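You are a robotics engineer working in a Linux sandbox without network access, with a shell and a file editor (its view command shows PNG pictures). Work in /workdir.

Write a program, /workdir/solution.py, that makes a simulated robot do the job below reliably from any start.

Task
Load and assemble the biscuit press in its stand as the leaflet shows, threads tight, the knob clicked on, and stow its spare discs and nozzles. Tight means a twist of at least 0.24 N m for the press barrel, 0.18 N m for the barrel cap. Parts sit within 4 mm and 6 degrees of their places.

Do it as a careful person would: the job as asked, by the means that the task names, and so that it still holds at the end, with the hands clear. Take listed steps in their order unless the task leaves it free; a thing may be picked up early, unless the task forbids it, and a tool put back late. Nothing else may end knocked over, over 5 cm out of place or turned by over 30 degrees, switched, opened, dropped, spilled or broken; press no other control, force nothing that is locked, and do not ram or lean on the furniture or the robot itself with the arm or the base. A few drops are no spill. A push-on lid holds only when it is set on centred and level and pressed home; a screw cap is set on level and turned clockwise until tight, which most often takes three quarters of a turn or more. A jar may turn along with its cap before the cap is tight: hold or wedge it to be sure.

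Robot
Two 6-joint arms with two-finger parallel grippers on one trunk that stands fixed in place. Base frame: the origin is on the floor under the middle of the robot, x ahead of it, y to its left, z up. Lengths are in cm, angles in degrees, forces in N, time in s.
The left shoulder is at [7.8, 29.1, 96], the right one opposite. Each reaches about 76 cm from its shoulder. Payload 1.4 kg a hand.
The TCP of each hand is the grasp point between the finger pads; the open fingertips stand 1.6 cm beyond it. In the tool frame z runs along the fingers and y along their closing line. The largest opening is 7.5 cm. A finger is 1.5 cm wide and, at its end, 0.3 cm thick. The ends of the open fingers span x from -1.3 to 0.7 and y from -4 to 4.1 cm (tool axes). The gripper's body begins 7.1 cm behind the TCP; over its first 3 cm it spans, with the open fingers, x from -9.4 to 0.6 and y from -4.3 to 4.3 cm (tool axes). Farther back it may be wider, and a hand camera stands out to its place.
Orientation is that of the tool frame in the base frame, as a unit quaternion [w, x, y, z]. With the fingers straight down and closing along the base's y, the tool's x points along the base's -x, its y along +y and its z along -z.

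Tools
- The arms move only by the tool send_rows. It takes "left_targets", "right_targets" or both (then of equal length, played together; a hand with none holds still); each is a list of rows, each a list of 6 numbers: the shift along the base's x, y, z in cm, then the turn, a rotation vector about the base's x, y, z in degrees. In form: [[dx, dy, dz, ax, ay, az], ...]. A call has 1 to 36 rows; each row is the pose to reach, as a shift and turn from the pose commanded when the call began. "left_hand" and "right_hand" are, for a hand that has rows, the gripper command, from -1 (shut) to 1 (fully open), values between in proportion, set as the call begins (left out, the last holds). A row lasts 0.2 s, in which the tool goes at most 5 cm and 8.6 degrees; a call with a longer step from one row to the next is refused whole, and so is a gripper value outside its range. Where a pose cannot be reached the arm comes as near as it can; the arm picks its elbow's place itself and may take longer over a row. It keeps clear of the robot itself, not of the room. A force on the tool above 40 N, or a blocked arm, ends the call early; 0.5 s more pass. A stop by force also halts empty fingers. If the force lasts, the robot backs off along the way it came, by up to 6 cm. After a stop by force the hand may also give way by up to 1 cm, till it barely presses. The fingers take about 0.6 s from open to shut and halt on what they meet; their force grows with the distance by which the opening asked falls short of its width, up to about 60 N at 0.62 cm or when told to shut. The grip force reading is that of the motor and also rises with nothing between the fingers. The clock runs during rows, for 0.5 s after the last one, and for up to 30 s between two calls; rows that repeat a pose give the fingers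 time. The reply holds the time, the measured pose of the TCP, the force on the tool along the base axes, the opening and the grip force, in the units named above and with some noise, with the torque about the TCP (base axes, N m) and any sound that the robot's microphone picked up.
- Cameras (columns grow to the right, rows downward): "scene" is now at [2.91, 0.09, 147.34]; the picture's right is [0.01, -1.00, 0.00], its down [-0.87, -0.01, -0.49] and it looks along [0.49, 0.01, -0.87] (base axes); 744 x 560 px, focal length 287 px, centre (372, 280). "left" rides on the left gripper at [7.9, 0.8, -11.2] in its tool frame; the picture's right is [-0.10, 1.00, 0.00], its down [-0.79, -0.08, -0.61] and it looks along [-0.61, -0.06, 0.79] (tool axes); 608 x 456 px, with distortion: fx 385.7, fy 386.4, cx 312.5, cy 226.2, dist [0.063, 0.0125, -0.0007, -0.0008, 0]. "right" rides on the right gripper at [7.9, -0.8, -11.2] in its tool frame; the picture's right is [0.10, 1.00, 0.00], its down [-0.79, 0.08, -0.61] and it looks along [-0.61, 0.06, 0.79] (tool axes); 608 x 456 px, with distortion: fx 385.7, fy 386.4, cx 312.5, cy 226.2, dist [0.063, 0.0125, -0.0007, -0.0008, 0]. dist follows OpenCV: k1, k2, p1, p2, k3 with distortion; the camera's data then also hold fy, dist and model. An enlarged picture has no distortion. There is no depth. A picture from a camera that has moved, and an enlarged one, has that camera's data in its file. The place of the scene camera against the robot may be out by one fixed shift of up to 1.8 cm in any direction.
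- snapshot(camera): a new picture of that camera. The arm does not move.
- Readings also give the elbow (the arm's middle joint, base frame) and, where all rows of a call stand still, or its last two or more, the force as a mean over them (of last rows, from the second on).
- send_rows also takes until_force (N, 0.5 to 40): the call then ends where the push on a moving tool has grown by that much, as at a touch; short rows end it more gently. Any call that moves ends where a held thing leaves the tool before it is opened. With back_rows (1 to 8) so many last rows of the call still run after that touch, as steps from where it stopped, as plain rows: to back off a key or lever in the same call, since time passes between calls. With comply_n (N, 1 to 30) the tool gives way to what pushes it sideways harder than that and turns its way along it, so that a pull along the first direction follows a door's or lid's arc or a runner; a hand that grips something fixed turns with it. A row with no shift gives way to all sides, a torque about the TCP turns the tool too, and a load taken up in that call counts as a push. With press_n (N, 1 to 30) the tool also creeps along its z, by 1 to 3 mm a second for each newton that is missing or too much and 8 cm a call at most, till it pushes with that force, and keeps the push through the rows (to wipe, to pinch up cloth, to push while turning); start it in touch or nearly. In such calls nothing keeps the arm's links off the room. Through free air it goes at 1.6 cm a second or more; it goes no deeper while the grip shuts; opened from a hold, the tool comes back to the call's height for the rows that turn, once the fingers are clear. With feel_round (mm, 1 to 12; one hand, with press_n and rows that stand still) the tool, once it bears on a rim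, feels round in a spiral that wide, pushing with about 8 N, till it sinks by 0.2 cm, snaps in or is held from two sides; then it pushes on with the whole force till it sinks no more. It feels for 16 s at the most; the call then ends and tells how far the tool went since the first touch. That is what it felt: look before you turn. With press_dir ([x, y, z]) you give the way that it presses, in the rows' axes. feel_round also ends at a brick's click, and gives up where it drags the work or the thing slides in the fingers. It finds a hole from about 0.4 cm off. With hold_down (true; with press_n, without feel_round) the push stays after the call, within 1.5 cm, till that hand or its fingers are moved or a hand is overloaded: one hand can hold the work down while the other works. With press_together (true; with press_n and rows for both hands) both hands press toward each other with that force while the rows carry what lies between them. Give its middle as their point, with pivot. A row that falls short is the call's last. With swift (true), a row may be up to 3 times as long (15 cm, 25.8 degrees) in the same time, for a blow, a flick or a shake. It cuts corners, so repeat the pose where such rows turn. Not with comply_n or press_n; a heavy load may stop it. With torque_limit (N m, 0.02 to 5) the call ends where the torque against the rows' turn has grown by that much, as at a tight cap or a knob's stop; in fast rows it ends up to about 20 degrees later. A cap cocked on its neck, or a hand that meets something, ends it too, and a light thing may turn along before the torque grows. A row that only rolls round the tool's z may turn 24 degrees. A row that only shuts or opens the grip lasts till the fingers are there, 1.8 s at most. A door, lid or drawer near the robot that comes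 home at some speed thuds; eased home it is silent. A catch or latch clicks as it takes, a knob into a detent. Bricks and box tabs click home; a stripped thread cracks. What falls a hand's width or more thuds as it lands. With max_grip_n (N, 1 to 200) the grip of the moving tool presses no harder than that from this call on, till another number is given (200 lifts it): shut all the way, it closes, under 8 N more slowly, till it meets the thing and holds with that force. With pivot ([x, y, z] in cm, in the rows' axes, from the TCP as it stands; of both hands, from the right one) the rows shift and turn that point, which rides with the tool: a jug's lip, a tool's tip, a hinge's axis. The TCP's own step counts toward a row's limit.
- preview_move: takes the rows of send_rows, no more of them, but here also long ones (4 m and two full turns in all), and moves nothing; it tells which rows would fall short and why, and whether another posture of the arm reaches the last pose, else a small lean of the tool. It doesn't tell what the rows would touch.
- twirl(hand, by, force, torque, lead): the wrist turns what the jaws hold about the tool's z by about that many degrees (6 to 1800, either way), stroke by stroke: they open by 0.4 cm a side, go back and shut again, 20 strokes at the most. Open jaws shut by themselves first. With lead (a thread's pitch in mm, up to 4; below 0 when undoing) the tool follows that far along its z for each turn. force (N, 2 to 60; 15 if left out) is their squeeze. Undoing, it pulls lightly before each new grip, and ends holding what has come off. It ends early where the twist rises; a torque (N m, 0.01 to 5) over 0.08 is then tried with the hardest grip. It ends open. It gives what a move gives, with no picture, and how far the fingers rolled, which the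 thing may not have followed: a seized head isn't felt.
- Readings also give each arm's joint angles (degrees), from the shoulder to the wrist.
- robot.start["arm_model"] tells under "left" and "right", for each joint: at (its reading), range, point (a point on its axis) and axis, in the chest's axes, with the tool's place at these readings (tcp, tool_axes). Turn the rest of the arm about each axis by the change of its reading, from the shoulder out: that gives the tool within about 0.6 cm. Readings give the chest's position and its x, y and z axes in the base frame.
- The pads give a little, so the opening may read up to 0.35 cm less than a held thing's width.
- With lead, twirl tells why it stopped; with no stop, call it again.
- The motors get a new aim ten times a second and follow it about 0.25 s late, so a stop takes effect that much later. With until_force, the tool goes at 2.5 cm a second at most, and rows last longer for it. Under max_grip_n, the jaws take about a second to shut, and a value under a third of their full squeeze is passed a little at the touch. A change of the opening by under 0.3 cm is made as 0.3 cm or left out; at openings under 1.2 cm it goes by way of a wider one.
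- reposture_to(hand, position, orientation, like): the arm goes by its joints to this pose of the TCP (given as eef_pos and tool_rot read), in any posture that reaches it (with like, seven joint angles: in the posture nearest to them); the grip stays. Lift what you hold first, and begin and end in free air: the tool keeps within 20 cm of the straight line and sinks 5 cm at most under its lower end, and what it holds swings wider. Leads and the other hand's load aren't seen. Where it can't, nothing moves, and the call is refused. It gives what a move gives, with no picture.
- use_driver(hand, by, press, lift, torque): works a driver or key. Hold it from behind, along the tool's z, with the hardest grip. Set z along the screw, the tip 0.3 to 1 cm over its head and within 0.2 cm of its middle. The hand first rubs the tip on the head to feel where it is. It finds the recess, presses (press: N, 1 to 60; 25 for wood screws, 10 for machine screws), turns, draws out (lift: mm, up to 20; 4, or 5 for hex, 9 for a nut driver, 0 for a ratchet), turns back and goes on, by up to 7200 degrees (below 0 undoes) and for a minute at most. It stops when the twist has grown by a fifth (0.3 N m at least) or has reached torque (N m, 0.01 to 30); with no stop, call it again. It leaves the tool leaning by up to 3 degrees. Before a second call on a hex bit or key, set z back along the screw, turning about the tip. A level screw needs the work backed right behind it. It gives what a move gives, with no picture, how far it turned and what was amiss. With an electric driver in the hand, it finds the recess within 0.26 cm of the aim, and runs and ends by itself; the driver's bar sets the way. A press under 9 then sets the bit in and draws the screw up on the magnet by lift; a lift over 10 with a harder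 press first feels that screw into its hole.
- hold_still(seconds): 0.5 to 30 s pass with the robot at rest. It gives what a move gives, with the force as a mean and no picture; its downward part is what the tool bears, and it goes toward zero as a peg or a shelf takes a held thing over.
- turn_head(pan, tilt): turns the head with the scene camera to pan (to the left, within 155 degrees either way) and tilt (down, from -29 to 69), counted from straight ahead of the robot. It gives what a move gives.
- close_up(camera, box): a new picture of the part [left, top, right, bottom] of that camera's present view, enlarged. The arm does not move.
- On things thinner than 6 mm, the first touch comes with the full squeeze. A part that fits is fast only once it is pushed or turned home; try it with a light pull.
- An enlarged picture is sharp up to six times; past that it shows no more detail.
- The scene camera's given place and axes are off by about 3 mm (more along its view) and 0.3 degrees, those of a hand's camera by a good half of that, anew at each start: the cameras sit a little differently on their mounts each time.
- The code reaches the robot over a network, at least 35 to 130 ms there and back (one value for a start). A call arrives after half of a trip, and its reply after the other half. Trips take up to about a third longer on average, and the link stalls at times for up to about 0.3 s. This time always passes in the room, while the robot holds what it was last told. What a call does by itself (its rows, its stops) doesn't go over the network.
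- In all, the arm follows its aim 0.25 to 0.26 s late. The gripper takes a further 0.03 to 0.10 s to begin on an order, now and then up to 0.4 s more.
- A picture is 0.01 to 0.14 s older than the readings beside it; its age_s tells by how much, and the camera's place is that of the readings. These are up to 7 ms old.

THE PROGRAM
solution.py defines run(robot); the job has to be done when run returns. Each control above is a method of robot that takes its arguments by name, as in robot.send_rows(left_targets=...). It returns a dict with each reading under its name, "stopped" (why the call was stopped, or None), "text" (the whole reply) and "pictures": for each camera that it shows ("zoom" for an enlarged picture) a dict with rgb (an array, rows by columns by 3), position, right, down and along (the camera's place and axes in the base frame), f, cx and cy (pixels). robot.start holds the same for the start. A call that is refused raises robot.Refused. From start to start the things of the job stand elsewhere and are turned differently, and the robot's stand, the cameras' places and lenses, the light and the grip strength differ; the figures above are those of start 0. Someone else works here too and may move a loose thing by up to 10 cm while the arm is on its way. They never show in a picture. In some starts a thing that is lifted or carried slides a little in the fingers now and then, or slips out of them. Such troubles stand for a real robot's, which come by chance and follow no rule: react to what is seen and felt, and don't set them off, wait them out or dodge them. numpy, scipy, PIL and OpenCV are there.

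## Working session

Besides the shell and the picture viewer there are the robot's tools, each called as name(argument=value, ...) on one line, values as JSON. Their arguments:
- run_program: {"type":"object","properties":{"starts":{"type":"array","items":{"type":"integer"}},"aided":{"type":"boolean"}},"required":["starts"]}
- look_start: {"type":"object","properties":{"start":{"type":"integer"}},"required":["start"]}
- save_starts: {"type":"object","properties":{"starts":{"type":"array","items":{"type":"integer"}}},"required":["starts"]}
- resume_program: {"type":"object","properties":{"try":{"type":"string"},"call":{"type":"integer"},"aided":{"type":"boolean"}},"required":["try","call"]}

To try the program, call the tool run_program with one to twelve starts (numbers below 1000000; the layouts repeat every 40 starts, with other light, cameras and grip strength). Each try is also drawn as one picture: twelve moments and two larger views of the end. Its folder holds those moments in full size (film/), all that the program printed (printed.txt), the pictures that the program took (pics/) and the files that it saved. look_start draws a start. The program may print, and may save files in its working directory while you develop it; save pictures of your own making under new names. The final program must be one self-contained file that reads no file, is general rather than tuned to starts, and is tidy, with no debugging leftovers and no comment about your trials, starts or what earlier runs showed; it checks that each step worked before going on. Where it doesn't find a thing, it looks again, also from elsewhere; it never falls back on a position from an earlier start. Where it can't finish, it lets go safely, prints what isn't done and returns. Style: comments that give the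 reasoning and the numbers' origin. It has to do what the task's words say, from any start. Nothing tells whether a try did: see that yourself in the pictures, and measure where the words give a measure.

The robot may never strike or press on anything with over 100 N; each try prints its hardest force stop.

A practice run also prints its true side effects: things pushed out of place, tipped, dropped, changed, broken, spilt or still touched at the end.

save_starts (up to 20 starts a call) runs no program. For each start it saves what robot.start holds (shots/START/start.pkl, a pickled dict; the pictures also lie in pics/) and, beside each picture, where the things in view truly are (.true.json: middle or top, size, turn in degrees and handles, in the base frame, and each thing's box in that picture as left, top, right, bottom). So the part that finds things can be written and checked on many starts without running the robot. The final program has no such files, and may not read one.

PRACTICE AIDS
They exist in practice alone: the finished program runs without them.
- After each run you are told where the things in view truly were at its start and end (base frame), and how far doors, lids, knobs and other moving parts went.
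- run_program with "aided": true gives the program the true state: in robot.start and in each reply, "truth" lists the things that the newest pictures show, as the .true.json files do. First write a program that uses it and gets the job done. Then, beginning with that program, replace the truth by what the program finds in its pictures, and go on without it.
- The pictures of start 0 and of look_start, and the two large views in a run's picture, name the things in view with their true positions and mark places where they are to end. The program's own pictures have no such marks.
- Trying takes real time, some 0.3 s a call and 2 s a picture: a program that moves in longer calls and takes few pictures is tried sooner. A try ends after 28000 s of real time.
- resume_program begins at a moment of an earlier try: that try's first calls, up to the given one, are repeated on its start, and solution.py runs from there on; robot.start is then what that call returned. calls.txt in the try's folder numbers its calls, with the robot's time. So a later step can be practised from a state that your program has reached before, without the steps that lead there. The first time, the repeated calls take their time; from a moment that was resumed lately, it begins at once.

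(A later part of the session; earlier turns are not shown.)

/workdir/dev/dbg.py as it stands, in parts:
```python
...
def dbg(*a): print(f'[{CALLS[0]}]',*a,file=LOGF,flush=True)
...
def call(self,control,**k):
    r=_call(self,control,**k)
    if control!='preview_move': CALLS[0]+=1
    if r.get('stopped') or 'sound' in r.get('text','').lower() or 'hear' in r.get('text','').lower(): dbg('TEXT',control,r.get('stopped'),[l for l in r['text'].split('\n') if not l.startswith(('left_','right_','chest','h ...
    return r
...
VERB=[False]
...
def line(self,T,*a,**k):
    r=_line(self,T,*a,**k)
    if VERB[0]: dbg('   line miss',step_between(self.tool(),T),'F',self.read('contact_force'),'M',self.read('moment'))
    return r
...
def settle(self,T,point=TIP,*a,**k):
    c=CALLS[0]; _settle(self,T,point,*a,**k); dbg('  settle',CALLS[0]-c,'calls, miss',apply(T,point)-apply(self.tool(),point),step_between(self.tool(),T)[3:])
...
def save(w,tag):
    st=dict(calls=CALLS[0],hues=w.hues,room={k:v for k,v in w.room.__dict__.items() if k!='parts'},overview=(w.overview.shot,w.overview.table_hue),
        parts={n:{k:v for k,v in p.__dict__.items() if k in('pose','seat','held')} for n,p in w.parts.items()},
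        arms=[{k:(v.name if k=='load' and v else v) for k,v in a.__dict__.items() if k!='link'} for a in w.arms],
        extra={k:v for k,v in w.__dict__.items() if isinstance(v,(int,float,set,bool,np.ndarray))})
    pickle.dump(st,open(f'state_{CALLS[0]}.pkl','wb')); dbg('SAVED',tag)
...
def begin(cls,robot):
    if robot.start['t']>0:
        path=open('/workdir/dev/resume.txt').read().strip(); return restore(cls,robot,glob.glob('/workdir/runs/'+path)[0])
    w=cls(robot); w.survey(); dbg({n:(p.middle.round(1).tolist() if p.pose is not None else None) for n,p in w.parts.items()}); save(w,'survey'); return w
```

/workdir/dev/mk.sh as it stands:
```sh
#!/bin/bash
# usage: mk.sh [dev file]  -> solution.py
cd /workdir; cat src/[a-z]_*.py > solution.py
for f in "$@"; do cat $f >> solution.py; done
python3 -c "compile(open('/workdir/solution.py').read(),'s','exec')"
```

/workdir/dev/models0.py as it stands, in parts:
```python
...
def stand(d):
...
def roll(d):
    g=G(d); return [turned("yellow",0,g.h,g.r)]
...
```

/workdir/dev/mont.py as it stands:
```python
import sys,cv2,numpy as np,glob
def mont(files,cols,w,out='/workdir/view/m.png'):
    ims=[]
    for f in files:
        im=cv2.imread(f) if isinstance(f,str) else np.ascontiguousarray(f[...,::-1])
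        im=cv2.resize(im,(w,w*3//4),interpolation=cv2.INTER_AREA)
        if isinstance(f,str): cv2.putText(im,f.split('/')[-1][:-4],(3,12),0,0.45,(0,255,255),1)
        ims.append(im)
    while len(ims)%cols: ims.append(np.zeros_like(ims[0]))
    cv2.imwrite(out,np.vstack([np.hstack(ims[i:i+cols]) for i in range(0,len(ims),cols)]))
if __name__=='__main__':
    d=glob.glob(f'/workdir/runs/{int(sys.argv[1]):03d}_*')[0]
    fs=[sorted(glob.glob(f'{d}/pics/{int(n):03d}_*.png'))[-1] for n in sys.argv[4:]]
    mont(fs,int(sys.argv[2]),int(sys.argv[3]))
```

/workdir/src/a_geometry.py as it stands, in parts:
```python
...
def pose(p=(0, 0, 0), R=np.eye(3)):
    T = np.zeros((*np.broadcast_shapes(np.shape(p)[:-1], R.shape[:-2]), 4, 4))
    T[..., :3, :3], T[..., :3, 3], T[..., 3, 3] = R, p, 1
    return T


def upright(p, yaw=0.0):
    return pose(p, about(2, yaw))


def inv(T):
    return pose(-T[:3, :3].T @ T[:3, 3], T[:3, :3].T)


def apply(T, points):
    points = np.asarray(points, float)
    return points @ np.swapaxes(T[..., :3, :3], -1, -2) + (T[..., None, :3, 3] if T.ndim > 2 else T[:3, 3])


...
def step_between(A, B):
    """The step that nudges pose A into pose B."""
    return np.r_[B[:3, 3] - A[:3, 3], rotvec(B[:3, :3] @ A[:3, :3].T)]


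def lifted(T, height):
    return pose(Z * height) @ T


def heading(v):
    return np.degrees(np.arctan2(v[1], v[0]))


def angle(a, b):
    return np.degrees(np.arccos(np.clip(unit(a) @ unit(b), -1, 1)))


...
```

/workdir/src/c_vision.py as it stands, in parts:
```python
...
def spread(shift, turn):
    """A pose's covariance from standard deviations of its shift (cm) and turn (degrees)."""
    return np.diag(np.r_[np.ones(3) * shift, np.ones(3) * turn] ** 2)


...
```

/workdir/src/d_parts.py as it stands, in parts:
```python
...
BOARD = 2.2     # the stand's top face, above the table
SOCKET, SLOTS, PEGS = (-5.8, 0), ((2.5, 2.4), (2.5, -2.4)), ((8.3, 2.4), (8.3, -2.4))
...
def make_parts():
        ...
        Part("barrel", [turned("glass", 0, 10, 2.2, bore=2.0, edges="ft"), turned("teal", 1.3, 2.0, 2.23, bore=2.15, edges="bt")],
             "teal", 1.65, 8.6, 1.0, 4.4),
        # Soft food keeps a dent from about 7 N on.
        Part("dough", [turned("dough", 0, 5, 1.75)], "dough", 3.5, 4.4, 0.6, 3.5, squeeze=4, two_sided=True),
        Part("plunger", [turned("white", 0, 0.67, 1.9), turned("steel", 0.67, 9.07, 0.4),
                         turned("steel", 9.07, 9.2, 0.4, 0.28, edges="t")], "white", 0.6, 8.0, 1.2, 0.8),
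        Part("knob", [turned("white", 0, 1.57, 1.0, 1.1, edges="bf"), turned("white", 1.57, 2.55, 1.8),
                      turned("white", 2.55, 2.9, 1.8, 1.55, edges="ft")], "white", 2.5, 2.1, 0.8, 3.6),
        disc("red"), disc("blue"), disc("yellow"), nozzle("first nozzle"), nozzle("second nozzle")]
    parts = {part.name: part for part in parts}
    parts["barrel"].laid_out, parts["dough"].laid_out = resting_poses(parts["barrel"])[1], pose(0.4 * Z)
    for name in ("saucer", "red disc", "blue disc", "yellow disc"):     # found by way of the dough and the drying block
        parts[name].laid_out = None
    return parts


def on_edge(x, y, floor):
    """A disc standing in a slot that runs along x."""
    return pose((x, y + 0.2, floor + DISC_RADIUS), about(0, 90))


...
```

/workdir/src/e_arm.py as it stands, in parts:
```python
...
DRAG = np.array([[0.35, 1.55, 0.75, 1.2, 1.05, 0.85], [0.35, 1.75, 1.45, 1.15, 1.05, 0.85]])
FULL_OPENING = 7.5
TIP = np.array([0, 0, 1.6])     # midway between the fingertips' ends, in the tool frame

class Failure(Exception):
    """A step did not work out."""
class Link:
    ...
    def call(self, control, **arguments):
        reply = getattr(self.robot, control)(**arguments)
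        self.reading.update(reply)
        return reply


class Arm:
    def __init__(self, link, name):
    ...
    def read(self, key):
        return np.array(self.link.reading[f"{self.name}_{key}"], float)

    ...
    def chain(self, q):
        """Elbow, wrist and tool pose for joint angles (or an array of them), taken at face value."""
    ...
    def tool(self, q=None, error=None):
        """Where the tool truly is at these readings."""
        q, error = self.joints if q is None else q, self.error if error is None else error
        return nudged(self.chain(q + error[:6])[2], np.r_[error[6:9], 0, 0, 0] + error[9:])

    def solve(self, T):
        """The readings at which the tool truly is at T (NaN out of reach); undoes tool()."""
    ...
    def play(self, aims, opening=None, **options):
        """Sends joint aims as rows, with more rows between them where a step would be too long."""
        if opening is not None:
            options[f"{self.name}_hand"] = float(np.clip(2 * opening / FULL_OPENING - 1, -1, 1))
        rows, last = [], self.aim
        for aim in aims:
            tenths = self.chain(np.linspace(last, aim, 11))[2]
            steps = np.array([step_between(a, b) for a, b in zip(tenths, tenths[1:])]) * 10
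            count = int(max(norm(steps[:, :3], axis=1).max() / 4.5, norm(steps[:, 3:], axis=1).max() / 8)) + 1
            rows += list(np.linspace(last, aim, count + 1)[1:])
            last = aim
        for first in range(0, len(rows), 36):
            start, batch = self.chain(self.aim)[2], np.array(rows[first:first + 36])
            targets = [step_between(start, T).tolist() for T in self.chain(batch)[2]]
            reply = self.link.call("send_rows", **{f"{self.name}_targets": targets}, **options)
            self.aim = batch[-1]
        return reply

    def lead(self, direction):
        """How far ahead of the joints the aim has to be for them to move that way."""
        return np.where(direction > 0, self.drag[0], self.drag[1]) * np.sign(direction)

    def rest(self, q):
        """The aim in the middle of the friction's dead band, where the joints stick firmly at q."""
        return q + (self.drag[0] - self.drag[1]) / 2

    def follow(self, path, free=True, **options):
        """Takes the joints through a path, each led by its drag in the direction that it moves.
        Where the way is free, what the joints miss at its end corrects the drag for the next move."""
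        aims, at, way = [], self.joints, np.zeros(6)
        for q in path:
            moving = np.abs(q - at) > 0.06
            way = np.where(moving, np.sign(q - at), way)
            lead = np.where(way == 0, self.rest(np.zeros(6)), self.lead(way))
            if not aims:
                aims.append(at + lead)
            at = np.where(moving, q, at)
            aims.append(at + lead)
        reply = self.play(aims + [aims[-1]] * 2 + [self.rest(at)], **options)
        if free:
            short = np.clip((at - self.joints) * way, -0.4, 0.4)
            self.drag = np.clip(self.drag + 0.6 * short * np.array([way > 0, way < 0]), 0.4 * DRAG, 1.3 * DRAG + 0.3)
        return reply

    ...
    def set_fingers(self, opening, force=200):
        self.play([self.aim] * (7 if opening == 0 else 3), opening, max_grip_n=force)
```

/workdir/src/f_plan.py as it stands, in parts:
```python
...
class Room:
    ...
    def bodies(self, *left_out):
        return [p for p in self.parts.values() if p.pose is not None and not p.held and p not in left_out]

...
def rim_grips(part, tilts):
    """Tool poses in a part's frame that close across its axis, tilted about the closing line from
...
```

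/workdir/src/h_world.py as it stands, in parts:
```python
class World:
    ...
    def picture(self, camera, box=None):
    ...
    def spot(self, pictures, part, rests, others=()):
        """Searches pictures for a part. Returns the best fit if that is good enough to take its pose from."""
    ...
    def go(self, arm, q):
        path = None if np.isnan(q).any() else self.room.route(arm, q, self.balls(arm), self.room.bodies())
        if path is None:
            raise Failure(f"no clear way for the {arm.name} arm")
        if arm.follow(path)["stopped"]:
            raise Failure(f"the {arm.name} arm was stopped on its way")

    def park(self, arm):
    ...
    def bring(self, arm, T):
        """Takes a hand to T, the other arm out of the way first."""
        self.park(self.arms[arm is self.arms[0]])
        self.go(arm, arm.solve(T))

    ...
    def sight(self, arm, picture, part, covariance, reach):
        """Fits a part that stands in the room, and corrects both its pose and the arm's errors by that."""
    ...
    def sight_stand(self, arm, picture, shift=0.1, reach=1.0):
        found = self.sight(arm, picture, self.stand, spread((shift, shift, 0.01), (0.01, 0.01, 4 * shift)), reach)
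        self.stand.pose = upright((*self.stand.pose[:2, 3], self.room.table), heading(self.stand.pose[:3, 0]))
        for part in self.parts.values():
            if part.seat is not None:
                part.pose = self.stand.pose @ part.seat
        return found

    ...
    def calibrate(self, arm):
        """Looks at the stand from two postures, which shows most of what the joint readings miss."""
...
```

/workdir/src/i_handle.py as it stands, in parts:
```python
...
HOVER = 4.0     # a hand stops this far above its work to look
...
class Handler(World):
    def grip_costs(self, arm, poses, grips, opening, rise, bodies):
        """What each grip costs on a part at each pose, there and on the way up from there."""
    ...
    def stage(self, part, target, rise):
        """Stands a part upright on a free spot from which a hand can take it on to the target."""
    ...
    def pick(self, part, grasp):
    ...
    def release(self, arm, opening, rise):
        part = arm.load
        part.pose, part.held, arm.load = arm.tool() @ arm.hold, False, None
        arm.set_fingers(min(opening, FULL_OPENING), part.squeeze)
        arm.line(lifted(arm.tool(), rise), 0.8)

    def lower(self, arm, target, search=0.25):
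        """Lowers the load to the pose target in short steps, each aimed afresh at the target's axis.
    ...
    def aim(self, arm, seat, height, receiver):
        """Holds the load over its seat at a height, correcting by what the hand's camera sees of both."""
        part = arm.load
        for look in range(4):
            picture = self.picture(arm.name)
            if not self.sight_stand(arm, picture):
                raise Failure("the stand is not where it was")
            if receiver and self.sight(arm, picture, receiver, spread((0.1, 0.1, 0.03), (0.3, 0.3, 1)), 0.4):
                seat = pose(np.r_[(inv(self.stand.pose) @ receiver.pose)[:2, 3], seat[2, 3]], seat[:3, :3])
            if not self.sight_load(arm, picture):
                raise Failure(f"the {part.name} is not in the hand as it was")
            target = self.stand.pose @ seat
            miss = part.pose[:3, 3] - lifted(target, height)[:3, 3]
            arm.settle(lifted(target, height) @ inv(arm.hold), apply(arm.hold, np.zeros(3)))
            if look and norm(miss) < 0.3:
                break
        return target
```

```bash
cd /workdir && cat runs/019_start9/dbg.txt | cut -c1-220 | tail -40; cat runs/021_start9/dbg.txt | cut -c1-220 | head -40
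```

```text
[217] [ 41.3  47.6  65.4  64.7  90.9 -68.2]
[219]   fingers 5.4 -> 5.41 0.1
[220] open tool [44.37  3.63 86.19] 70.7 op 5.41 tand[44.6, -1.9, 74.9]y-80t0 ring[43.5, 3.8, 76.0]y-22t0 rrel[43.5, 3.8, 81.1]y-12t0
[220] SAVED stroke
[221]   sight stand True sc 0.69 seen 103 cam [ 0.    0.   -0.01 -0.02  0.04 -0.  ] body [ 0.03  0.01 -0.    0.   -0.    0.01]
[224]   settle 1 calls, miss [ 0.01  0.01 -0.07] [ 0.14 -0.25 -0.3 ]
[225]   fingers 0 -> 4.39 22.4
[226] 20 lag [-0.09 -0.03  0.08 -0.45  0.   -0.3 ] miss [ 0.16  0.   -0.02] F [-3.5  1.8  0.5] M [-0.1   0.01  0.07]
[227] 40 lag [-0.07  0.36 -0.86  0.17  0.24 -0.38] miss [ 0.29 -0.01  0.06] F [-4.7  2.5  0.5] M [-0.1  -0.01  0.03]
[228] 60 lag [-0.09  0.19 -0.41 -0.25  0.2  -0.3 ] miss [ 0.28 -0.   -0.02] F [-4.6  2.2  0. ] M [-0.13  0.01  0.12]
[229] 80 lag [-0.12  0.15 -0.38 -0.21  0.05 -0.52] miss [0.26 0.01 0.01] F [-6.9  3.6  0.2] M [-0.11 -0.01  0.1 ]
[230] 100 lag [-0.03  0.74 -1.26  0.35  0.14 -0.33] miss [ 0.25 -0.06 -0.08] F [-6.4  2.9  0.4] M [-0.1   0.    0.07]
[231] 120 lag [-0.1   0.55 -0.5   0.3   0.03 -0.49] miss [ 0.07  0.1  -0.21] F [ 4.  -3.4  0.1] M [-0.04  0.15  0.06]
[232] 140 lag [-0.09 -0.08  0.69 -0.5   0.07 -0.58] miss [ 0.03  0.14 -0.23] F [ 4.  -3.4  1.2] M [-0.06  0.1   0.07]
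[233] 160 lag [ 0.01  0.05  0.42 -0.32  0.22 -0.48] miss [ 0.02  0.09 -0.2 ] F [ 4.3 -2.9  1.7] M [-0.05  0.12  0.07]
[234] 180 lag [-0.06  0.05  0.45 -0.42  0.14 -0.35] miss [ 0.03  0.1  -0.22] F [ 3.4 -3.9  0.7] M [0.01 0.16 0.06]
[236]   fingers 5.4 -> 5.38 0.2
[237] open tool [44.52  3.5  86.21] 71.1 op 5.38 tand[44.6, -1.9, 74.9]y-80t0 ring[43.5, 3.8, 76.0]y-22t0 rrel[43.5, 3.8, 81.0]y169t0
[237] SAVED stroke
[238]   sight stand True sc 0.72 seen 100 cam [ 0.    0.01 -0.05  0.08  0.06  0.01] body [ 0.04 -0.07  0.   -0.   -0.   -0.08]
[239]   settle 0 calls, miss [-0.02 -0.04 -0.08] [0.04 0.29 0.19]
[240]   fingers 0 -> 4.39 22.5
[241] 200 lag [-0.25  0.23 -0.39 -0.23 -0.24 -0.27] miss [ 0.28 -0.01  0.01] F [-5.9  2.5 -0.1] M [-0.06 -0.03  0.06]
[242] 220 lag [-0.02 -0.07  0.03 -0.48  0.1  -0.65] miss [ 0.17 -0.02  0.01] F [-4.4  3.7  0.7] M [-0.09 -0.01  0.09]
[243] 240 lag [ 0.36  0.58 -0.87  0.23 -0.14 -1.87] miss [-0.05 -0.22 -0.09] F [-4.8  3.  -0.3] M [-0.07  0.02  0.28]
[244] 260 lag [ 0.32  0.37 -0.11  1.11 -0.68 -2.  ] miss [-0.64  0.03 -0.13] F [-5.4  3.7  0.3] M [-0.13 -0.09  0.29]
[245] 280 lag [ 0.21  0.08  0.36  1.09 -0.29 -1.91] miss [-0.59  0.28 -0.1 ] F [-5.6  3.3  0.7] M [-0.1  -0.06  0.31]
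[246] 300 lag [ 0.14  0.49 -0.08  1.24  0.1  -2.47] miss [-0.37  0.41 -0.24] F [ 5.4 -5.3  1.4] M [-0.12  0.11  0.42]
[247] 320 lag [ 0.04  0.24  0.46  0.52  0.25 -2.67] miss [-0.15  0.4  -0.31] F [ 5.4 -4.9  1.4] M [-0.06  0.16  0.43]
[248] 340 lag [-0.06  0.15  0.44 -0.03  0.3  -2.76] miss [ 0.13  0.25 -0.26] F [ 4.6 -4.5  1.3] M [-0.06  0.13  0.38]
[249] 360 lag [-0.03  0.23  0.33 -0.47  0.42 -2.54] miss [ 0.27  0.05 -0.29] F [ 2.2 -3.1  0.4] M [0.02 0.21 0.4 ]
[251]   fingers 5.4 -> 5.41 0.1
[252] open tool [44.22  3.47 86.18] 73.3 op 5.41 tand[37.6, 5.0, 74.9]y164t0 ring[43.2, 3.4, 76.0]y-139t0 rrel[43.2, 3.4, 81.0]y1t0
[252] SAVED stroke
[239]   fingers 0 -> 0.0 11.4
[242] touch height -0.12767383482862726
[243] 8 aim-q [ 0.    1.72  0.89 -0.08  1.73  0.  ] moved [ 0.   0.   0.   0.   0.2 -0.1] F [ 2.4 -0.2  7.3] M [ 0.01  0.09 -0.02]
[244] 16 aim-q [ 0.    3.25  1.79 -0.16  3.56 -0.1 ] moved [ 0.   0.2  0.   0.   0.3 -0.1] F [ 2.  -0.5 13.8] M [-0.03  0.15 -0.04]
[245] 24 aim-q [ 0.1   4.77  2.68 -0.14  5.39 -0.2 ] moved [-0.1  0.4  0.  -0.1  0.4 -0.1] F [ 1.6 -0.3 20.9] M [-0.07  0.05  0.01]
[246] 32 aim-q [ 0.    6.29  3.17 -0.12  7.21 -0.29] moved [ 0.   0.6  0.4 -0.2  0.5 -0.1] F [ 1.  -1.3 26.7] M [-0.13  0.07 -0.04]
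[251] touch height 0.09068677358273192
[252] 8 aim-q [ 0.2   1.81  0.85  1.96  1.12 -0.84] moved [-0.2 -0.1  0.3  0.   0.  -0.1] F [-2.9  0.6 13.9] M [0.02 0.13 0.05]
[253] 16 aim-q [ 0.1   3.22  1.49  5.22  2.14 -1.78] moved [-0.1  0.2  0.8 -1.3  0.1 -0.1] F [-2.6  1.1 16.7] M [-0.04  0.05  0.02]
[254] 24 aim-q [ 0.1   4.73  2.34  7.17  3.25 -2.62] moved [-0.1  0.4  1.1 -1.3  0.1 -0.2] F [-4.6  0.8 23. ] M [-0.06  0.05  0.03]
[255] 32 aim-q [ 0.1   5.44  2.48 10.83  4.37 -3.26] moved [-0.1  1.4  2.1 -3.   0.1 -0.5] F [-3.1  1.6 28.4] M [-0.06  0.06  0.06]
[260] touch height 0.2044665331691249
[261] 8 aim-q [ 0.1   1.64  0.82 -0.63 -1.32  0.32] moved [-0.1  0.1  0.   0.1 -0.1  0. ] F [1.4 0.1 7.3] M [0.01 0.01 0.01]
[262] 16 aim-q [ 0.    3.28  1.63 -1.07 -2.43  0.54] moved [ 0.   0.2  0.   0.  -0.4  0.1] F [ 2.6 -0.2 11.6] M [ 0.03  0.08 -0.06]
[263] 24 aim-q [ 0.    4.81  2.35 -1.4  -3.75  0.86] moved [ 0.   0.4  0.1 -0.2 -0.5  0.1] F [ 1.7  0.4 18.5] M [ 0.05  0.05 -0.01]
[264] 32 aim-q [ 0.    6.45  3.06 -1.83 -5.07  1.08] moved [ 0.   0.5  0.2 -0.3 -0.6  0.2] F [ 1.4  0.6 25.9] M [ 0.04 -0.04 -0.04]
[269] touch height 0.0773854623918595
[270] 8 aim-q [ 0.    1.73  0.66 -1.14  1.92  0.25] moved [0.  0.  0.  0.  0.2 0.1] F [ 1.  -0.3  5.8] M [ 0.02 -0.02 -0.04]
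[271] 16 aim-q [ 0.    3.26  1.31 -1.98  3.93  0.6 ] moved [ 0.   0.2  0.  -0.3  0.3  0.1] F [ 0.  -0.9 11.2] M [ 0.04 -0.01 -0.02]
[272] 24 aim-q [ 0.1   4.79  1.97 -2.92  5.85  0.95] moved [-0.1  0.4  0.  -0.5  0.5  0.1] F [ 1.  -1.2 17.1] M [ 0.07 -0.01 -0.01]
[273] 32 aim-q [ 0.    6.42  2.62 -3.95  7.86  1.21] moved [ 0.   0.5  0.  -0.6  0.6  0.2] F [ 3.3 -0.3 24.6] M [ 0.05 -0.11 -0.06]
[276] ight_moment: [0.02, 0.0, 0.03]
right_opening: 5.24
right_finger_force: 0.0
right_joint angles: [-45.2, -0.6, 0.0, 94.9, 80.3, 90.1, -0.3]
right_elbow: [7.21, -31.2, 122.38]
chest position: [0.0, -0.01, 96.01]
chest axes: [[1.0, 0.0, 0.0], [0.0, 1.0, 0.0], [0.0, 0.0, 1.0]]
head pan, tilt: [0.0, 58.0] [-0.1  0.   0.   0.   0.   0. ]
```

```bash
cd /workdir && python3 dev/mont.py 4 3 500 4 5 6 7 8 9
```

```text
(no output)
```

View /workdir/view/m.png

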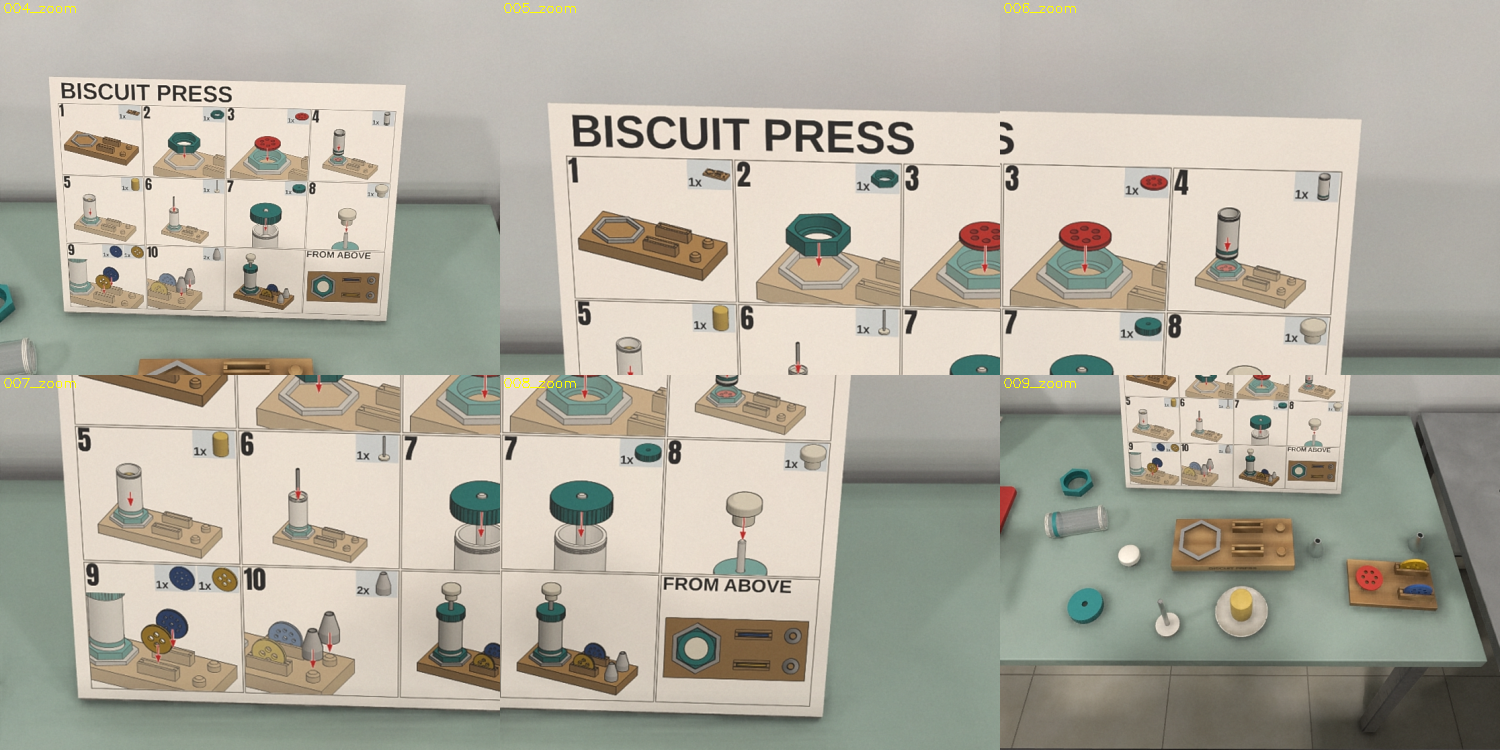

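```bash
cd /workdir && python3 - <<'E'
import re
s=open('src/e_arm.py').read()
s=s.replace('''FULL_OPENING = 7.5
''','''STIFFNESS = np.array([1.4, 1.4, 1.4, 0.42, 0.175, 0.175])       # N m for each degree that a joint trails its aim
FULL_OPENING = 7.5
''')
s=s.replace('''            self.aim = batch[-1]
        return reply
''','''            self.aim = batch[-1]
            if reply["stopped"]:
                self.aim = self.joints      # after a stop the robot takes the measured pose as the commanded one
                raise Failure(f"the {self.name} arm was stopped: {reply['stopped']}")
        return reply
''')
s=s.replace('''    def follow(self, path, free=True, **options):''','''    def strain(self, q, force):
        """How far the aim has to lie beyond the joint angles q for the TCP to push with a force."""
        levers = np.degrees(self.chain(q + 0.01 * np.eye(6))[2][:, :3, 3] - self.chain(q)[2][:3, 3])       # in metres
        return levers @ force / STIFFNESS

    def bear_down(self, path, force):
        """Takes the joints from the first point of a path through the others, pushing straight down, and keeps the push."""
        aims = [q + self.lead(np.sign(q - before)) + self.strain(q, -force * Z) for before, q in zip(path, path[1:])]
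        return self.play(aims + aims[-1:] * 2)

    def follow(self, path, free=True, **options):''')
open('src/e_arm.py','w').write(s)
s=open('src/h_world.py').read()
s=s.replace('''        if arm.follow(path)["stopped"]:
            raise Failure(f"the {arm.name} arm was stopped on its way")
''','''        arm.follow(path)
''')
open('src/h_world.py','w').write(s)
E
cat > dev/exp10.py <<'E'
def tr(r,names=('barrel','ring','stand')):
    return ' '.join(f"{t['name'][-4:]}{t['centre']}y{t['yaw']:.0f}t{t['tilt']}" for t in r.get('truth',[]) if any(n in t['name'] for n in names) and 'cap' not in t['name'])
def show(w,arm,tag):
    r=w.link.call('snapshot',camera=arm.name); dbg(tag,'tool',arm.tool()[:3,3],f'{heading(arm.tool()[:3,0]):.1f}','op',arm.opening,tr(r))
def run(robot):
    w=begin(Handler,robot); P=w.parts; arm=w.arms[0]; b=P['barrel']
    try:
        w.sight_stand(arm,w.picture(arm.name))
        T0=arm.tool(); centre=(w.stand.pose@pose((*SOCKET,3.0)))[:3,3]; T0=pose(np.r_[centre[:2]-T0[:2,3],0])@T0
        def T(a): return pose(centre)@upright((0,0,0),-a)@pose(-centre)@T0
        arm.follow(arm.solve(np.array([T(a) for a in np.linspace(0,-150,12)[1:]]))); at=-150
        arm.settle(T(at)); arm.set_fingers(0,50); save(w,'gripped'); show(w,arm,'  ')
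        for k,step in enumerate([0,12,12,6,6]+[2]*30):
            path=arm.solve(np.array([T(a) for a in np.linspace(at,at+step,4)])); at+=step
            r=arm.bear_down(path,14+max(0,k-14))
            dbg(at+150,'lag',(path[-1]-arm.joints),'miss',step_between(arm.tool(),T(at))[[0,1,2,5]],'F',arm.read('contact_force'),'M',arm.read('moment'))
            if k%4==0: show(w,arm,'  ')
        arm.play([arm.rest(arm.joints)]); arm.set_fingers(5.4,25); show(w,arm,'open')
    except Exception: dbg(traceback.format_exc())
E
echo '019_*/state_237.pkl' > dev/resume.txt; dev/mk.sh dev/dbg.py dev/exp10.py; ls runs/01[4-8]*/state*; grep -h SAVED runs/01[4-8]*/dbg.txt
```

```text
runs/014_start9/state_77.pkl
runs/014_start9/state_80.pkl
runs/014_start9/state_83.pkl
runs/015_start9/state_118.pkl
runs/015_start9/state_148.pkl
runs/015_start9/state_161.pkl
runs/016_start9/state_154.pkl
runs/017_start9/state_163.pkl
runs/018_start9/state_162.pkl
runs/018_start9/state_178.pkl
runs/018_start9/state_191.pkl
runs/018_start9/state_204.pkl
runs/018_start9/state_217.pkl
[77] SAVED aimed red disc
[80] SAVED lowered red disc
[83] SAVED red disc
[118] SAVED staged
[148] SAVED aimed barrel
[161] SAVED lowered barrel
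[154] SAVED down
[163] SAVED stroke
[162] SAVED stroke
[178] SAVED stroke
[191] SAVED stroke
[204] SAVED stroke
[217] SAVED stroke
```

resume_program(try="019_start9", call=237, aided=true)

```text
start 9: the program ran to its end; ended at 504 s after 52 calls; force stops 0; side effects: none; picture: runs/022_start9/film.png
truly, at the start (base frame, cm): press stand middle [44.6, -1.9, 74.9], turned -80.0 degrees; six-sided end ring middle [29.5, 21.8, 73.8], turned 70.0 degrees; pattern disc middle [42.0, -18.1, 75.4], turned -87.0 degrees; pattern disc middle [44.4, -25.3, 76.4], turned -87.0 degrees; pattern disc middle [40.1, -25.5, 76.4], turned -87.0 degrees; chilled dough roll middle [29.1, 10.0, 75.9], turned 93.0 degrees; plunger middle [47.8, 24.3, 77.6], turned 13.0 degrees; piping nozzle middle [30.6, -7.6, 74.9], turned -70.0 degrees; piping nozzle middle [25.8, -15.2, 74.9], turned 140.0 degrees; press barrel middle [40.6, 19.6, 75.3], turned 91.0 degrees; barrel cap middle [31.3, 34.1, 73.7], turned 106.0 degrees; plunger knob middle [33.6, 0.5, 74.4], turned -49.0 degrees; saucer middle [29.1, 10.0, 73.6], turned 93.0 degrees; drying block middle [42.2, -21.9, 74.4], turned -87.0 degrees; pineapple biscuit middle [33.2, 48.6, 74.5], turned 170.0 degrees; pineapple biscuit middle [27.3, 48.6, 74.5], turned -70.0 degrees
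truly, at the end (base frame, cm): press stand middle [42.4, -1.5, 74.9], turned -94.0 degrees; six-sided end ring middle [42.8, 4.3, 76.0], turned -37.0 degrees; pattern disc middle [42.9, 4.2, 75.8], turned 38.0 degrees; pattern disc middle [44.4, -25.3, 76.4], turned -87.0 degrees; pattern disc middle [40.1, -25.5, 76.4], turned -87.0 degrees; chilled dough roll middle [29.1, 10.0, 75.9], turned 93.0 degrees; piping nozzle middle [30.6, -7.6, 74.9], turned -70.0 degrees; piping nozzle middle [25.8, -15.2, 74.9], turned 140.0 degrees; press barrel middle [42.8, 4.3, 81.0], turned 94.0 degrees; plunger knob middle [33.6, 0.5, 74.4], turned -49.0 degrees; saucer middle [29.1, 10.0, 73.6], turned 93.0 degrees; leaflet middle [63.8, -1.4, 86.3], turned -89.0 degrees; drying block middle [42.2, -21.9, 74.4], turned -87.0 degrees
```

```bash
cd /workdir && cat runs/022*/dbg.txt | cut -c1-200
```

```text
[238]   sight stand True sc 0.71 seen 100 cam [-0.    0.01 -0.05  0.08  0.06  0.01] body [ 0.04 -0.07  0.   -0.   -0.   -0.09]
[240]   settle 1 calls, miss [-0.02 -0.03  0.07] [ 0.   -0.22  0.29]
[241]   fingers 0 -> 4.37 50.8
[241] SAVED gripped
[242]    tool [44.57  3.54 86.09] -139.1 op 4.37 tand[44.6, -1.9, 74.9]y-80t0 ring[43.5, 3.8, 76.0]y-22t1 rrel[43.6, 3.7, 81.1]y169t1
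[243] 0 lag [-0.12 -0.64  0.12 -0.28 -0.29  0.36] miss [ 0.19 -0.1   0.44  0.49] F [ 1.6 -1.2 13.2] M [-0.16 -0.16 -0.03]
[244]    tool [44.39  3.59 85.71] -139.3 op 4.35 tand[44.6, -1.9, 74.9]y-80t0 ring[43.5, 3.8, 76.0]y-22t0 rrel[43.5, 3.7, 81.0]y170t0
[245] 12 lag [-0.1  -0.39 -0.68  0.01 -0.16 -0.41] miss [ 0.35 -0.15  0.57 -0.31] F [-4.4  1.9 11.7] M [-0.22 -0.19  0.06]
[246] 24 lag [-0.08 -0.23 -0.77  0.15 -0.08 -0.49] miss [ 0.3  -0.11  0.48 -0.41] F [-3.5  2.7 11. ] M [-0.24 -0.19  0.04]
[247] 30 lag [-0.05 -0.23 -0.8   0.26 -0.08 -0.36] miss [ 0.26 -0.11  0.49 -0.31] F [-3.5  2.3 10.5] M [-0.27 -0.13  0.05]
[248] 36 lag [ 0.01 -0.09 -1.11  0.42  0.03 -0.31] miss [ 0.29 -0.15  0.51 -0.31] F [-4.3  1.9 12.1] M [-0.23 -0.21  0.1 ]
[249]    tool [44.29  3.64 85.64] -174.5 op 4.35 tand[44.6, -1.9, 74.9]y-80t0 ring[43.5, 3.8, 76.0]y-22t0 rrel[43.5, 3.8, 81.0]y135t0
[250] 38 lag [-0.04 -0.34 -0.68  0.15  0.07 -0.45] miss [ 0.28 -0.09  0.51 -0.41] F [-5.3  2.3 12.1] M [-0.32 -0.2   0.11]
[251] 40 lag [ 0.03 -0.79  0.07 -0.42  0.11 -0.58] miss [ 0.25 -0.1   0.53 -0.61] F [-4.6  1.5 11.7] M [-0.29 -0.17  0.11]
[252] 42 lag [-0.01 -0.86  0.34 -0.51  0.15 -0.82] miss [ 0.22 -0.02  0.47 -0.81] F [-1.   0.3 11.5] M [-0.35 -0.16  0.12]
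[253] 44 lag [ 0.06 -0.63 -0.26 -0.21  0.19 -0.85] miss [ 0.27 -0.1   0.55 -0.91] F [-1.6  1.3 11. ] M [-0.33 -0.02  0.13]
[254]    tool [44.31  3.59 85.61] 178.1 op 4.35 tand[44.6, -1.9, 74.9]y-80t0 ring[43.5, 3.8, 76.0]y-23t0 rrel[43.5, 3.8, 81.0]y128t0
[255] 46 lag [ 0.13 -0.83  0.16 -0.51  0.23 -1.18] miss [ 0.24 -0.1   0.51 -1.31] F [-0.3 -0.7 11.7] M [-0.3  -0.08  0.22]
[256] 48 lag [ 0.11 -0.83  0.2  -0.54  0.27 -1.3 ] miss [ 0.25 -0.06  0.5  -1.42] F [ 0.4 -1.2 12.4] M [-0.2  -0.02  0.21]
[257] 50 lag [ 0.19 -0.55 -0.42 -0.27  0.31 -1.92] miss [ 0.32 -0.11  0.53 -2.12] F [-3.   1.8 10.5] M [-0.06  0.06  0.28]
[258] 52 lag [ 0.06 -0.79  0.08 -0.53  0.15 -1.34] miss [ 0.29 -0.08  0.52 -1.41] F [-3.9  2.  11.4] M [-0.07  0.01  0.19]
[259]    tool [44.29  3.57 85.64] 170.6 op 4.32 tand[44.6, -1.9, 74.9]y-80t0 ring[43.5, 3.8, 76.0]y-23t0 rrel[43.5, 3.8, 81.0]y123t0
[260] 54 lag [ 0.14 -0.75  0.02 -0.6   0.19 -1.76] miss [ 0.31 -0.12  0.5  -1.91] F [-4.4  3.2 10.6] M [-0.13 -0.18  0.32]
[261] 56 lag [ 0.13 -1.12  0.59 -1.08  0.23 -2.28] miss [ 0.37 -0.08  0.53 -2.41] F [-4.9  2.9 11.2] M [-0.24 -0.2   0.41]
[262] 58 lag [ 0.21 -0.91  0.29 -0.78  0.28 -2.8 ] miss [ 0.32 -0.07  0.51 -3.01] F [-1.2  0.5 12.3] M [-0.13 -0.09  0.49]
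[263] 60 lag [ 0.3  -1.12  0.53 -1.    0.32 -3.41] miss [ 0.33 -0.09  0.56 -3.71] F [-2.3  1.6 12.1] M [-0.21 -0.16  0.55]
[264]    tool [44.25  3.57 85.59] 164.9 op 4.3 tand[44.6, -1.9, 74.9]y-80t0 ring[43.5, 3.8, 76.0]y-23t0 rrel[43.5, 3.8, 81.0]y118t0
[265] 62 lag [ 0.39 -1.35  1.01 -1.35  0.36 -3.82] miss [ 0.3  -0.1   0.53 -4.21] F [-3.9  3.  14.3] M [-0.31 -0.13  0.66]
[266] 64 lag [ 0.47 -1.31  0.84 -1.11  0.41 -4.33] miss [ 0.27 -0.09  0.58 -4.82] F [-1.1 -0.5 15.1] M [-0.18  0.01  0.72]
[267] 66 lag [ 0.46 -1.28  0.7  -0.89  0.45 -4.84] miss [ 0.27 -0.03  0.63 -5.32] F [ 2.3 -1.5 17.1] M [-0.19  0.03  0.79]
[268] 68 lag [ 0.55 -1.38  0.7  -0.99  0.49 -5.35] miss [ 0.31 -0.08  0.69 -5.92] F [-1.   0.1 16.4] M [-0.17  0.08  0.87]
[269]    tool [44.27  3.56 85.46] 159.1 op 4.28 tand[44.5, -1.9, 74.9]y-80t0 ring[43.5, 3.8, 76.0]y-23t0 rrel[43.5, 3.8, 81.0]y114t0
[270] 70 lag [ 0.64 -1.3   0.65 -0.92  0.54 -5.76] miss [ 0.28 -0.09  0.66 -6.42] F [-2.2  0.5 16.8] M [ 0.04 -0.03  0.91]
[271] 72 lag [ 0.64 -1.34  0.54 -0.87  0.58 -6.27] miss [ 0.35 -0.06  0.73 -6.92] F [-1.1  0.1 18.8] M [ 0.09 -0.08  1.01]
[272] 74 lag [ 0.63 -1.31  0.58 -0.84  0.52 -6.77] miss [ 0.35 -0.03  0.7  -7.42] F [-0.6 -0.6 19. ] M [ 0.06 -0.06  1.11]
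[273] 76 lag [ 0.72 -1.5   0.86 -0.93  0.57 -6.98] miss [ 0.3  -0.05  0.74 -7.72] F [-2.   0.3 21.1] M [ 0.1  -0.09  1.17]
[274]    tool [44.28  3.53 85.42] 152.9 op 4.28 tand[44.4, -1.9, 74.9]y-81t0 ring[43.5, 3.8, 76.0]y-25t0 rrel[43.5, 3.8, 81.0]y109t0
[275] 78 lag [ 0.61 -0.01 -1.51  0.55  0.41 -6.39] miss [ 0.4  -0.12  0.59 -7.01] F [ 0.7 -2.3 19.2] M [ 0.03 -0.02  1.06]
[276] 80 lag [ 0.6  -0.15 -1.53  0.41  0.46 -6.8 ] miss [ 0.52 -0.14  0.69 -7.41] F [-0.5 -1.  19. ] M [-0.04 -0.19  1.12]
[277] 82 lag [ 0.6  -0.11 -1.62  0.35  0.5  -7.21] miss [ 0.6  -0.15  0.68 -7.81] F [ 2.3 -4.5 20.4] M [ 0.01 -0.1   1.14]
[278] 84 lag [ 0.69 -0.2  -1.55  0.26  0.54 -7.41] miss [ 0.62 -0.21  0.72 -8.11] F [ 1.5 -1.7 22.2] M [ 0.   -0.28  1.24]
[279]    tool [43.97  3.7  85.43] 145.2 op 4.28 tand[43.6, -1.8, 74.9]y-86t0 ring[43.2, 4.0, 76.0]y-30t0 rrel[43.2, 4.0, 81.0]y103t0
[280] 86 lag [ 0.58 -0.21 -1.75 -0.04  0.39 -5.72] miss [ 0.75 -0.42  0.76 -6.31] F [ 1.4 -2.2 22.2] M [-0.13 -0.36  0.96]
[281] 88 lag [ 0.67 -0.34 -1.8  -0.17  0.53 -7.13] miss [ 0.89 -0.43  0.86 -7.81] F [ 2.6 -2.9 22.1] M [ 0.07 -0.25  1.17]
[282] 90 lag [ 0.75 -0.49 -1.61 -0.32  0.57 -7.94] miss [ 0.93 -0.45  0.9  -8.71] F [ 2.2 -3.1 25. ] M [ 0.07 -0.26  1.3 ]
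[283] 92 lag [ 0.74  0.04 -2.48  0.01  0.61 -7.06] miss [ 1.02 -0.58  0.84 -7.82] F [ 4.1 -3.  25.7] M [ 0.1  -0.09  1.18]
[284]    tool [43.56  4.07 85.31] 136.9 op 4.3 tand[42.6, -1.5, 74.9]y-93t0 ring[42.9, 4.3, 76.0]y-37t0 rrel[42.9, 4.3, 81.0]y95t0
[285] 94 lag [ 0.83  0.05 -2.71  0.22  0.75 -7.97] miss [ 1.08 -0.58  0.94 -8.82] F [ 4.3 -4.5 26.2] M [ 0.   -0.01  1.31]
[286] 96 lag [ 0.81 -0.27 -1.91 -0.08  0.79 -8.59] miss [ 1.01 -0.45  0.87 -9.42] F [-0.8 -0.6 24.4] M [ 0.02 -0.25  1.41]
[288]   fingers 5.4 -> 5.41 0.0
[289] open tool [43.64  4.07 85.91] 135.5 op 5.41 tand[42.4, -1.5, 74.9]y-94t0 ring[42.8, 4.3, 76.0]y-37t0 rrel[42.8, 4.3, 81.0]y94t0
```

```bash
cd /workdir
python3 - <<'E'
s=open('src/e_arm.py').read()
s=s.replace('''        reply = getattr(self.robot, control)(**arguments)
        self.reading.update(reply)
''','''        try:
            reply = getattr(self.robot, control)(**arguments)
        except self.robot.Refused as refusal:
            raise Failure(f"the robot refused a call: {refusal}") from refusal
        self.reading.update(reply)
''')
open('src/e_arm.py','w').write(s)
s=open('src/i_handle.py').read()
s=s.replace('''            if receiver and self.sight(arm, picture, receiver, spread((0.1, 0.1, 0.03), (0.3, 0.3, 1)), 0.4):
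                seat = pose(np.r_[(inv(self.stand.pose) @ receiver.pose)[:2, 3], seat[2, 3]], seat[:3, :3])
''','''            if receiver:
                if self.sight(arm, picture, receiver, spread((0.06, 0.06, 0.03), (0.2, 0.2, 1)), 0.3):
                    receiver.seat = inv(self.stand.pose) @ receiver.pose
                seat = pose(np.r_[apply(receiver.seat, Z * receiver.height)[:2], seat[2, 3]], seat[:3, :3])
''')
open('src/i_handle.py','w').write(s)
E
cat > src/j_job.py <<'E'

# ---------------------------------------------------------------------------
# The job.
# ---------------------------------------------------------------------------

PUSH = 12.0     # N. The loose stand turns along at 0.2 N m; pushed down like this it holds 0.7 N m.
STRIDE = 10.0   # degrees between two looks at the twist, which grows by 0.04 N m a degree once a thread is home


class Step:
    """One picture of the leaflet. seat: the part's place in the stand's frame; short: how far above that the
    hand ends its way down; entry: how much higher again the part is clear of what it goes into;
    twist: what a thread is tightened to, in N m."""

    def __init__(self, name, seat, short, entry, receiver=None, twist=0.0, click=False):
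        self.name, self.seat, self.short, self.entry = name, seat, short, entry
        self.receiver, self.twist, self.click = receiver, twist, click


STEPS = [
    Step("ring", pose((*SOCKET, BOARD)), 0, 0.6),
    Step("red disc", pose((*SOCKET, 2.6)), 1.25, 0, "ring"),
    Step("barrel", pose((*SOCKET, 3.0)), 0.6, 0.2, "ring", twist=0.48),
    Step("dough", pose((*SOCKET, 3.0)), 6.5, 3.5, "barrel"),
    Step("plunger", pose((*SOCKET, 8.0)), 0, 5.0, "barrel"),
    Step("cap", pose((*SOCKET, 12.0)), 0.6, 4.6, "plunger", twist=0.36),
    Step("knob", pose((*SOCKET, 16.2)), 0.5, 0.5, "plunger", click=True),
    Step("blue disc", on_edge(*SLOTS[0], BOARD), 0, 1.6),
    Step("yellow disc", on_edge(*SLOTS[1], BOARD), 0, 1.6),
    Step("first nozzle", pose((*PEGS[0], BOARD)), 0, 1.2),
    Step("second nozzle", pose((*PEGS[1], BOARD)), 0, 1.2)]


def clockwise(T, degrees):
    return T @ upright((0, 0, 0), -np.asarray(degrees, float))


class Job(Handler):
    def turning_range(self, part, at):
        """The arm, the grip at the start of a stroke and the stroke's length with which a part is best turned."""
        grips, costs = rim_grips(part, np.arange(-30, 31, 7.5))
        turns, options = np.arange(0, 360, STRIDE), []
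        for arm in self.arms:
            each = self.grip_costs(arm, clockwise(at, turns), grips, part.width + 1.2, HOVER, self.room.bodies(part))
            for count in range(3, 19):
                total = costs + np.mean([np.roll(each, -k, 0) for k in range(count + 1)], axis=0) + 30 / count
                first, grip = np.unravel_index(total.argmin(), total.shape)
                options.append((total.min(), arm, clockwise(pose(), turns[first]) @ grips[grip], count * STRIDE))
        cost, *choice = min(options, key=lambda option: option[0])
        if not np.isfinite(cost):
            raise Failure(f"no hand has room to turn the {part.name}")
        return choice

    def stroke(self, arm, at, grip, length, twist, idle):
        """Turns what the hand grips by up to length degrees, pushing down. idle collects what the twist
        reads while the thread runs free. Returns the angle turned, and whether the twist was reached."""
        turned, felt = 0.0, 0.0
        while turned < length:
            further = turned + (STRIDE if felt < 0.12 else STRIDE / 4)
            arm.bear_down(arm.solve(clockwise(at, np.linspace(turned, further, 4)) @ grip), PUSH)
            turned, reading = further, arm.read("moment")[2]
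            felt = reading - np.median(idle)
            if felt > twist:
                return turned, True
            if felt < 0.12:
                idle.append(reading)
        return turned, False

    def screw(self, step, part):
        """Turns a part that sits on its thread until it is tight, taking a new grip for each stroke."""
        def place():
            return self.stand.pose @ lifted(step.seat, step.short / 2)
        arm, grip, length = self.turning_range(part, place())
        if not arm.calibrated:
            self.calibrate(arm)
        arm.set_fingers(part.width + 1.2)
        self.bring(arm, lifted(place() @ grip, HOVER))
        self.sight_stand(arm, self.picture(arm.name))
        arm.settle(lifted(place() @ grip, 2), tolerance=0.15)
        arm.line(place() @ grip, 0.6)
        total, idle, tight = 0.0, [0.07], False
        while not tight:
            if total > 1800:
                raise Failure(f"the {part.name} does not take its thread")
            if total:
                arm.follow(arm.solve(clockwise(place(), np.arange(length - STRIDE, -1, -STRIDE)) @ grip))
            self.sight_stand(arm, self.picture(arm.name))
            arm.settle(place() @ grip)
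            arm.set_fingers(0, 45)
            turned, tight = self.stroke(arm, place(), grip, length, step.twist, idle)
            total += turned
            arm.play([arm.rest(arm.joints)] * 2)
            arm.set_fingers(part.width + 1.2, 45)
        arm.line(lifted(arm.tool(), HOVER), 0.8)
        return arm

    def click_on(self, arm):
        """Pushes harder and harder until the click is heard."""
        q = arm.joints
        for force in range(6, 37, 4):
            if "click" in arm.bear_down([q, q], force)["text"]:
                break
        arm.play([arm.rest(arm.joints)] * 2)

    def take(self, step, part):
        """Picks a part up in a grip that suits its place, if need be after standing it on a better spot."""
        def plan():
            target = self.stand.pose @ lifted(step.seat, step.short + 0.4 * (step.entry == 0))
            return target, self.plan(part, part.pose, [target], step.entry + HOVER, by_faces=step.seat[2, 2] < 0.5)
        target, grasp = plan()
        if grasp is None or part.name == "barrel" and part.tilt > 30:
            self.stage(part, target, step.entry + HOVER)
            target, grasp = plan()
        if grasp is None:
            raise Failure(f"no hand can take the {part.name} to its place")
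        self.pick(part, grasp)
        return grasp, inv(target) @ grasp.target

    def put(self, step):
        part = self.parts[step.name]
        grasp, turn = self.take(step, part)
        arm, goal = grasp.arm, lifted(step.seat, step.short) @ turn
        self.bring(arm, lifted(self.stand.pose @ goal, step.entry + 2.5) @ inv(arm.hold))
        target = self.aim(arm, goal, step.entry + 0.5, self.parts.get(step.receiver))
        arrived = self.lower(arm, target)
        if step.click:
            self.click_on(arm)
        self.release(arm, grasp.width + 0.8, HOVER)
        part.seat = step.seat @ turn
        part.pose = self.stand.pose @ part.seat
        if step.twist:
            arm = self.screw(step, part)
        self.check(arm, step, part)

    def check(self, arm, step, part):
        picture = self.picture(arm.name)
        self.sight_stand(arm, picture)
        if self.sight(arm, picture, part, spread(0.2, 2), 0.5):
            part.seat = inv(self.stand.pose) @ part.pose
E
cat > dev/exp11.py <<'E'
def tr(r,names):
    return ' '.join(f"{t['name'][-6:]}{t['centre']}y{t['yaw']:.0f}t{t['tilt']}" for t in r.get('truth',[]) if any(n in t['name'] for n in names))
def wraplog(cls,name,verb=False,show=lambda r:r):
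    f=getattr(cls,name)
    def g(self,*a,**k):
        old=VERB[0]; VERB[0]=verb or old; t=time.process_time()
        try: r=f(self,*a,**k)
        finally: VERB[0]=old
        dbg(name,show(r),f'{time.process_time()-t:.1f}s'); return r
    setattr(cls,name,g)
wraplog(Handler,'lower',True); wraplog(Job,'stroke'); wraplog(Job,'turning_range',show=lambda r:(r[0].name,angle(r[1][:3,2],-Z),r[2]))
wraplog(Job,'take',show=lambda r:(r[0].arm.name,round(r[0].cost,1),'tilt',angle((r[0].target@r[0].grip)[:3,2],-Z).round()))
_bd=Arm.bear_down
def bd(self,path,force):
    r=_bd(self,path,force); dbg('   bear',force,'z',self.tool()[2,3].round(2),'lag',(path[-1]-self.joints)[5].round(2),'F',self.read('contact_force'),'M',self.read('moment')); return r
Arm.bear_down=bd
def run(robot):
    w=begin(Job,robot)
    try:
        for step in STEPS:
            p=w.parts[step.name]
            if p.seat is None:
                w.put(step); dbg('SEAT',step.name,p.seat[:3,3],p.tilt,tr(w.link.reading,[step.name.split()[-1]])); save(w,step.name)
    except Exception: dbg(traceback.format_exc())
E
dev/mk.sh dev/dbg.py dev/exp11.py
```

```text
(no output)
```

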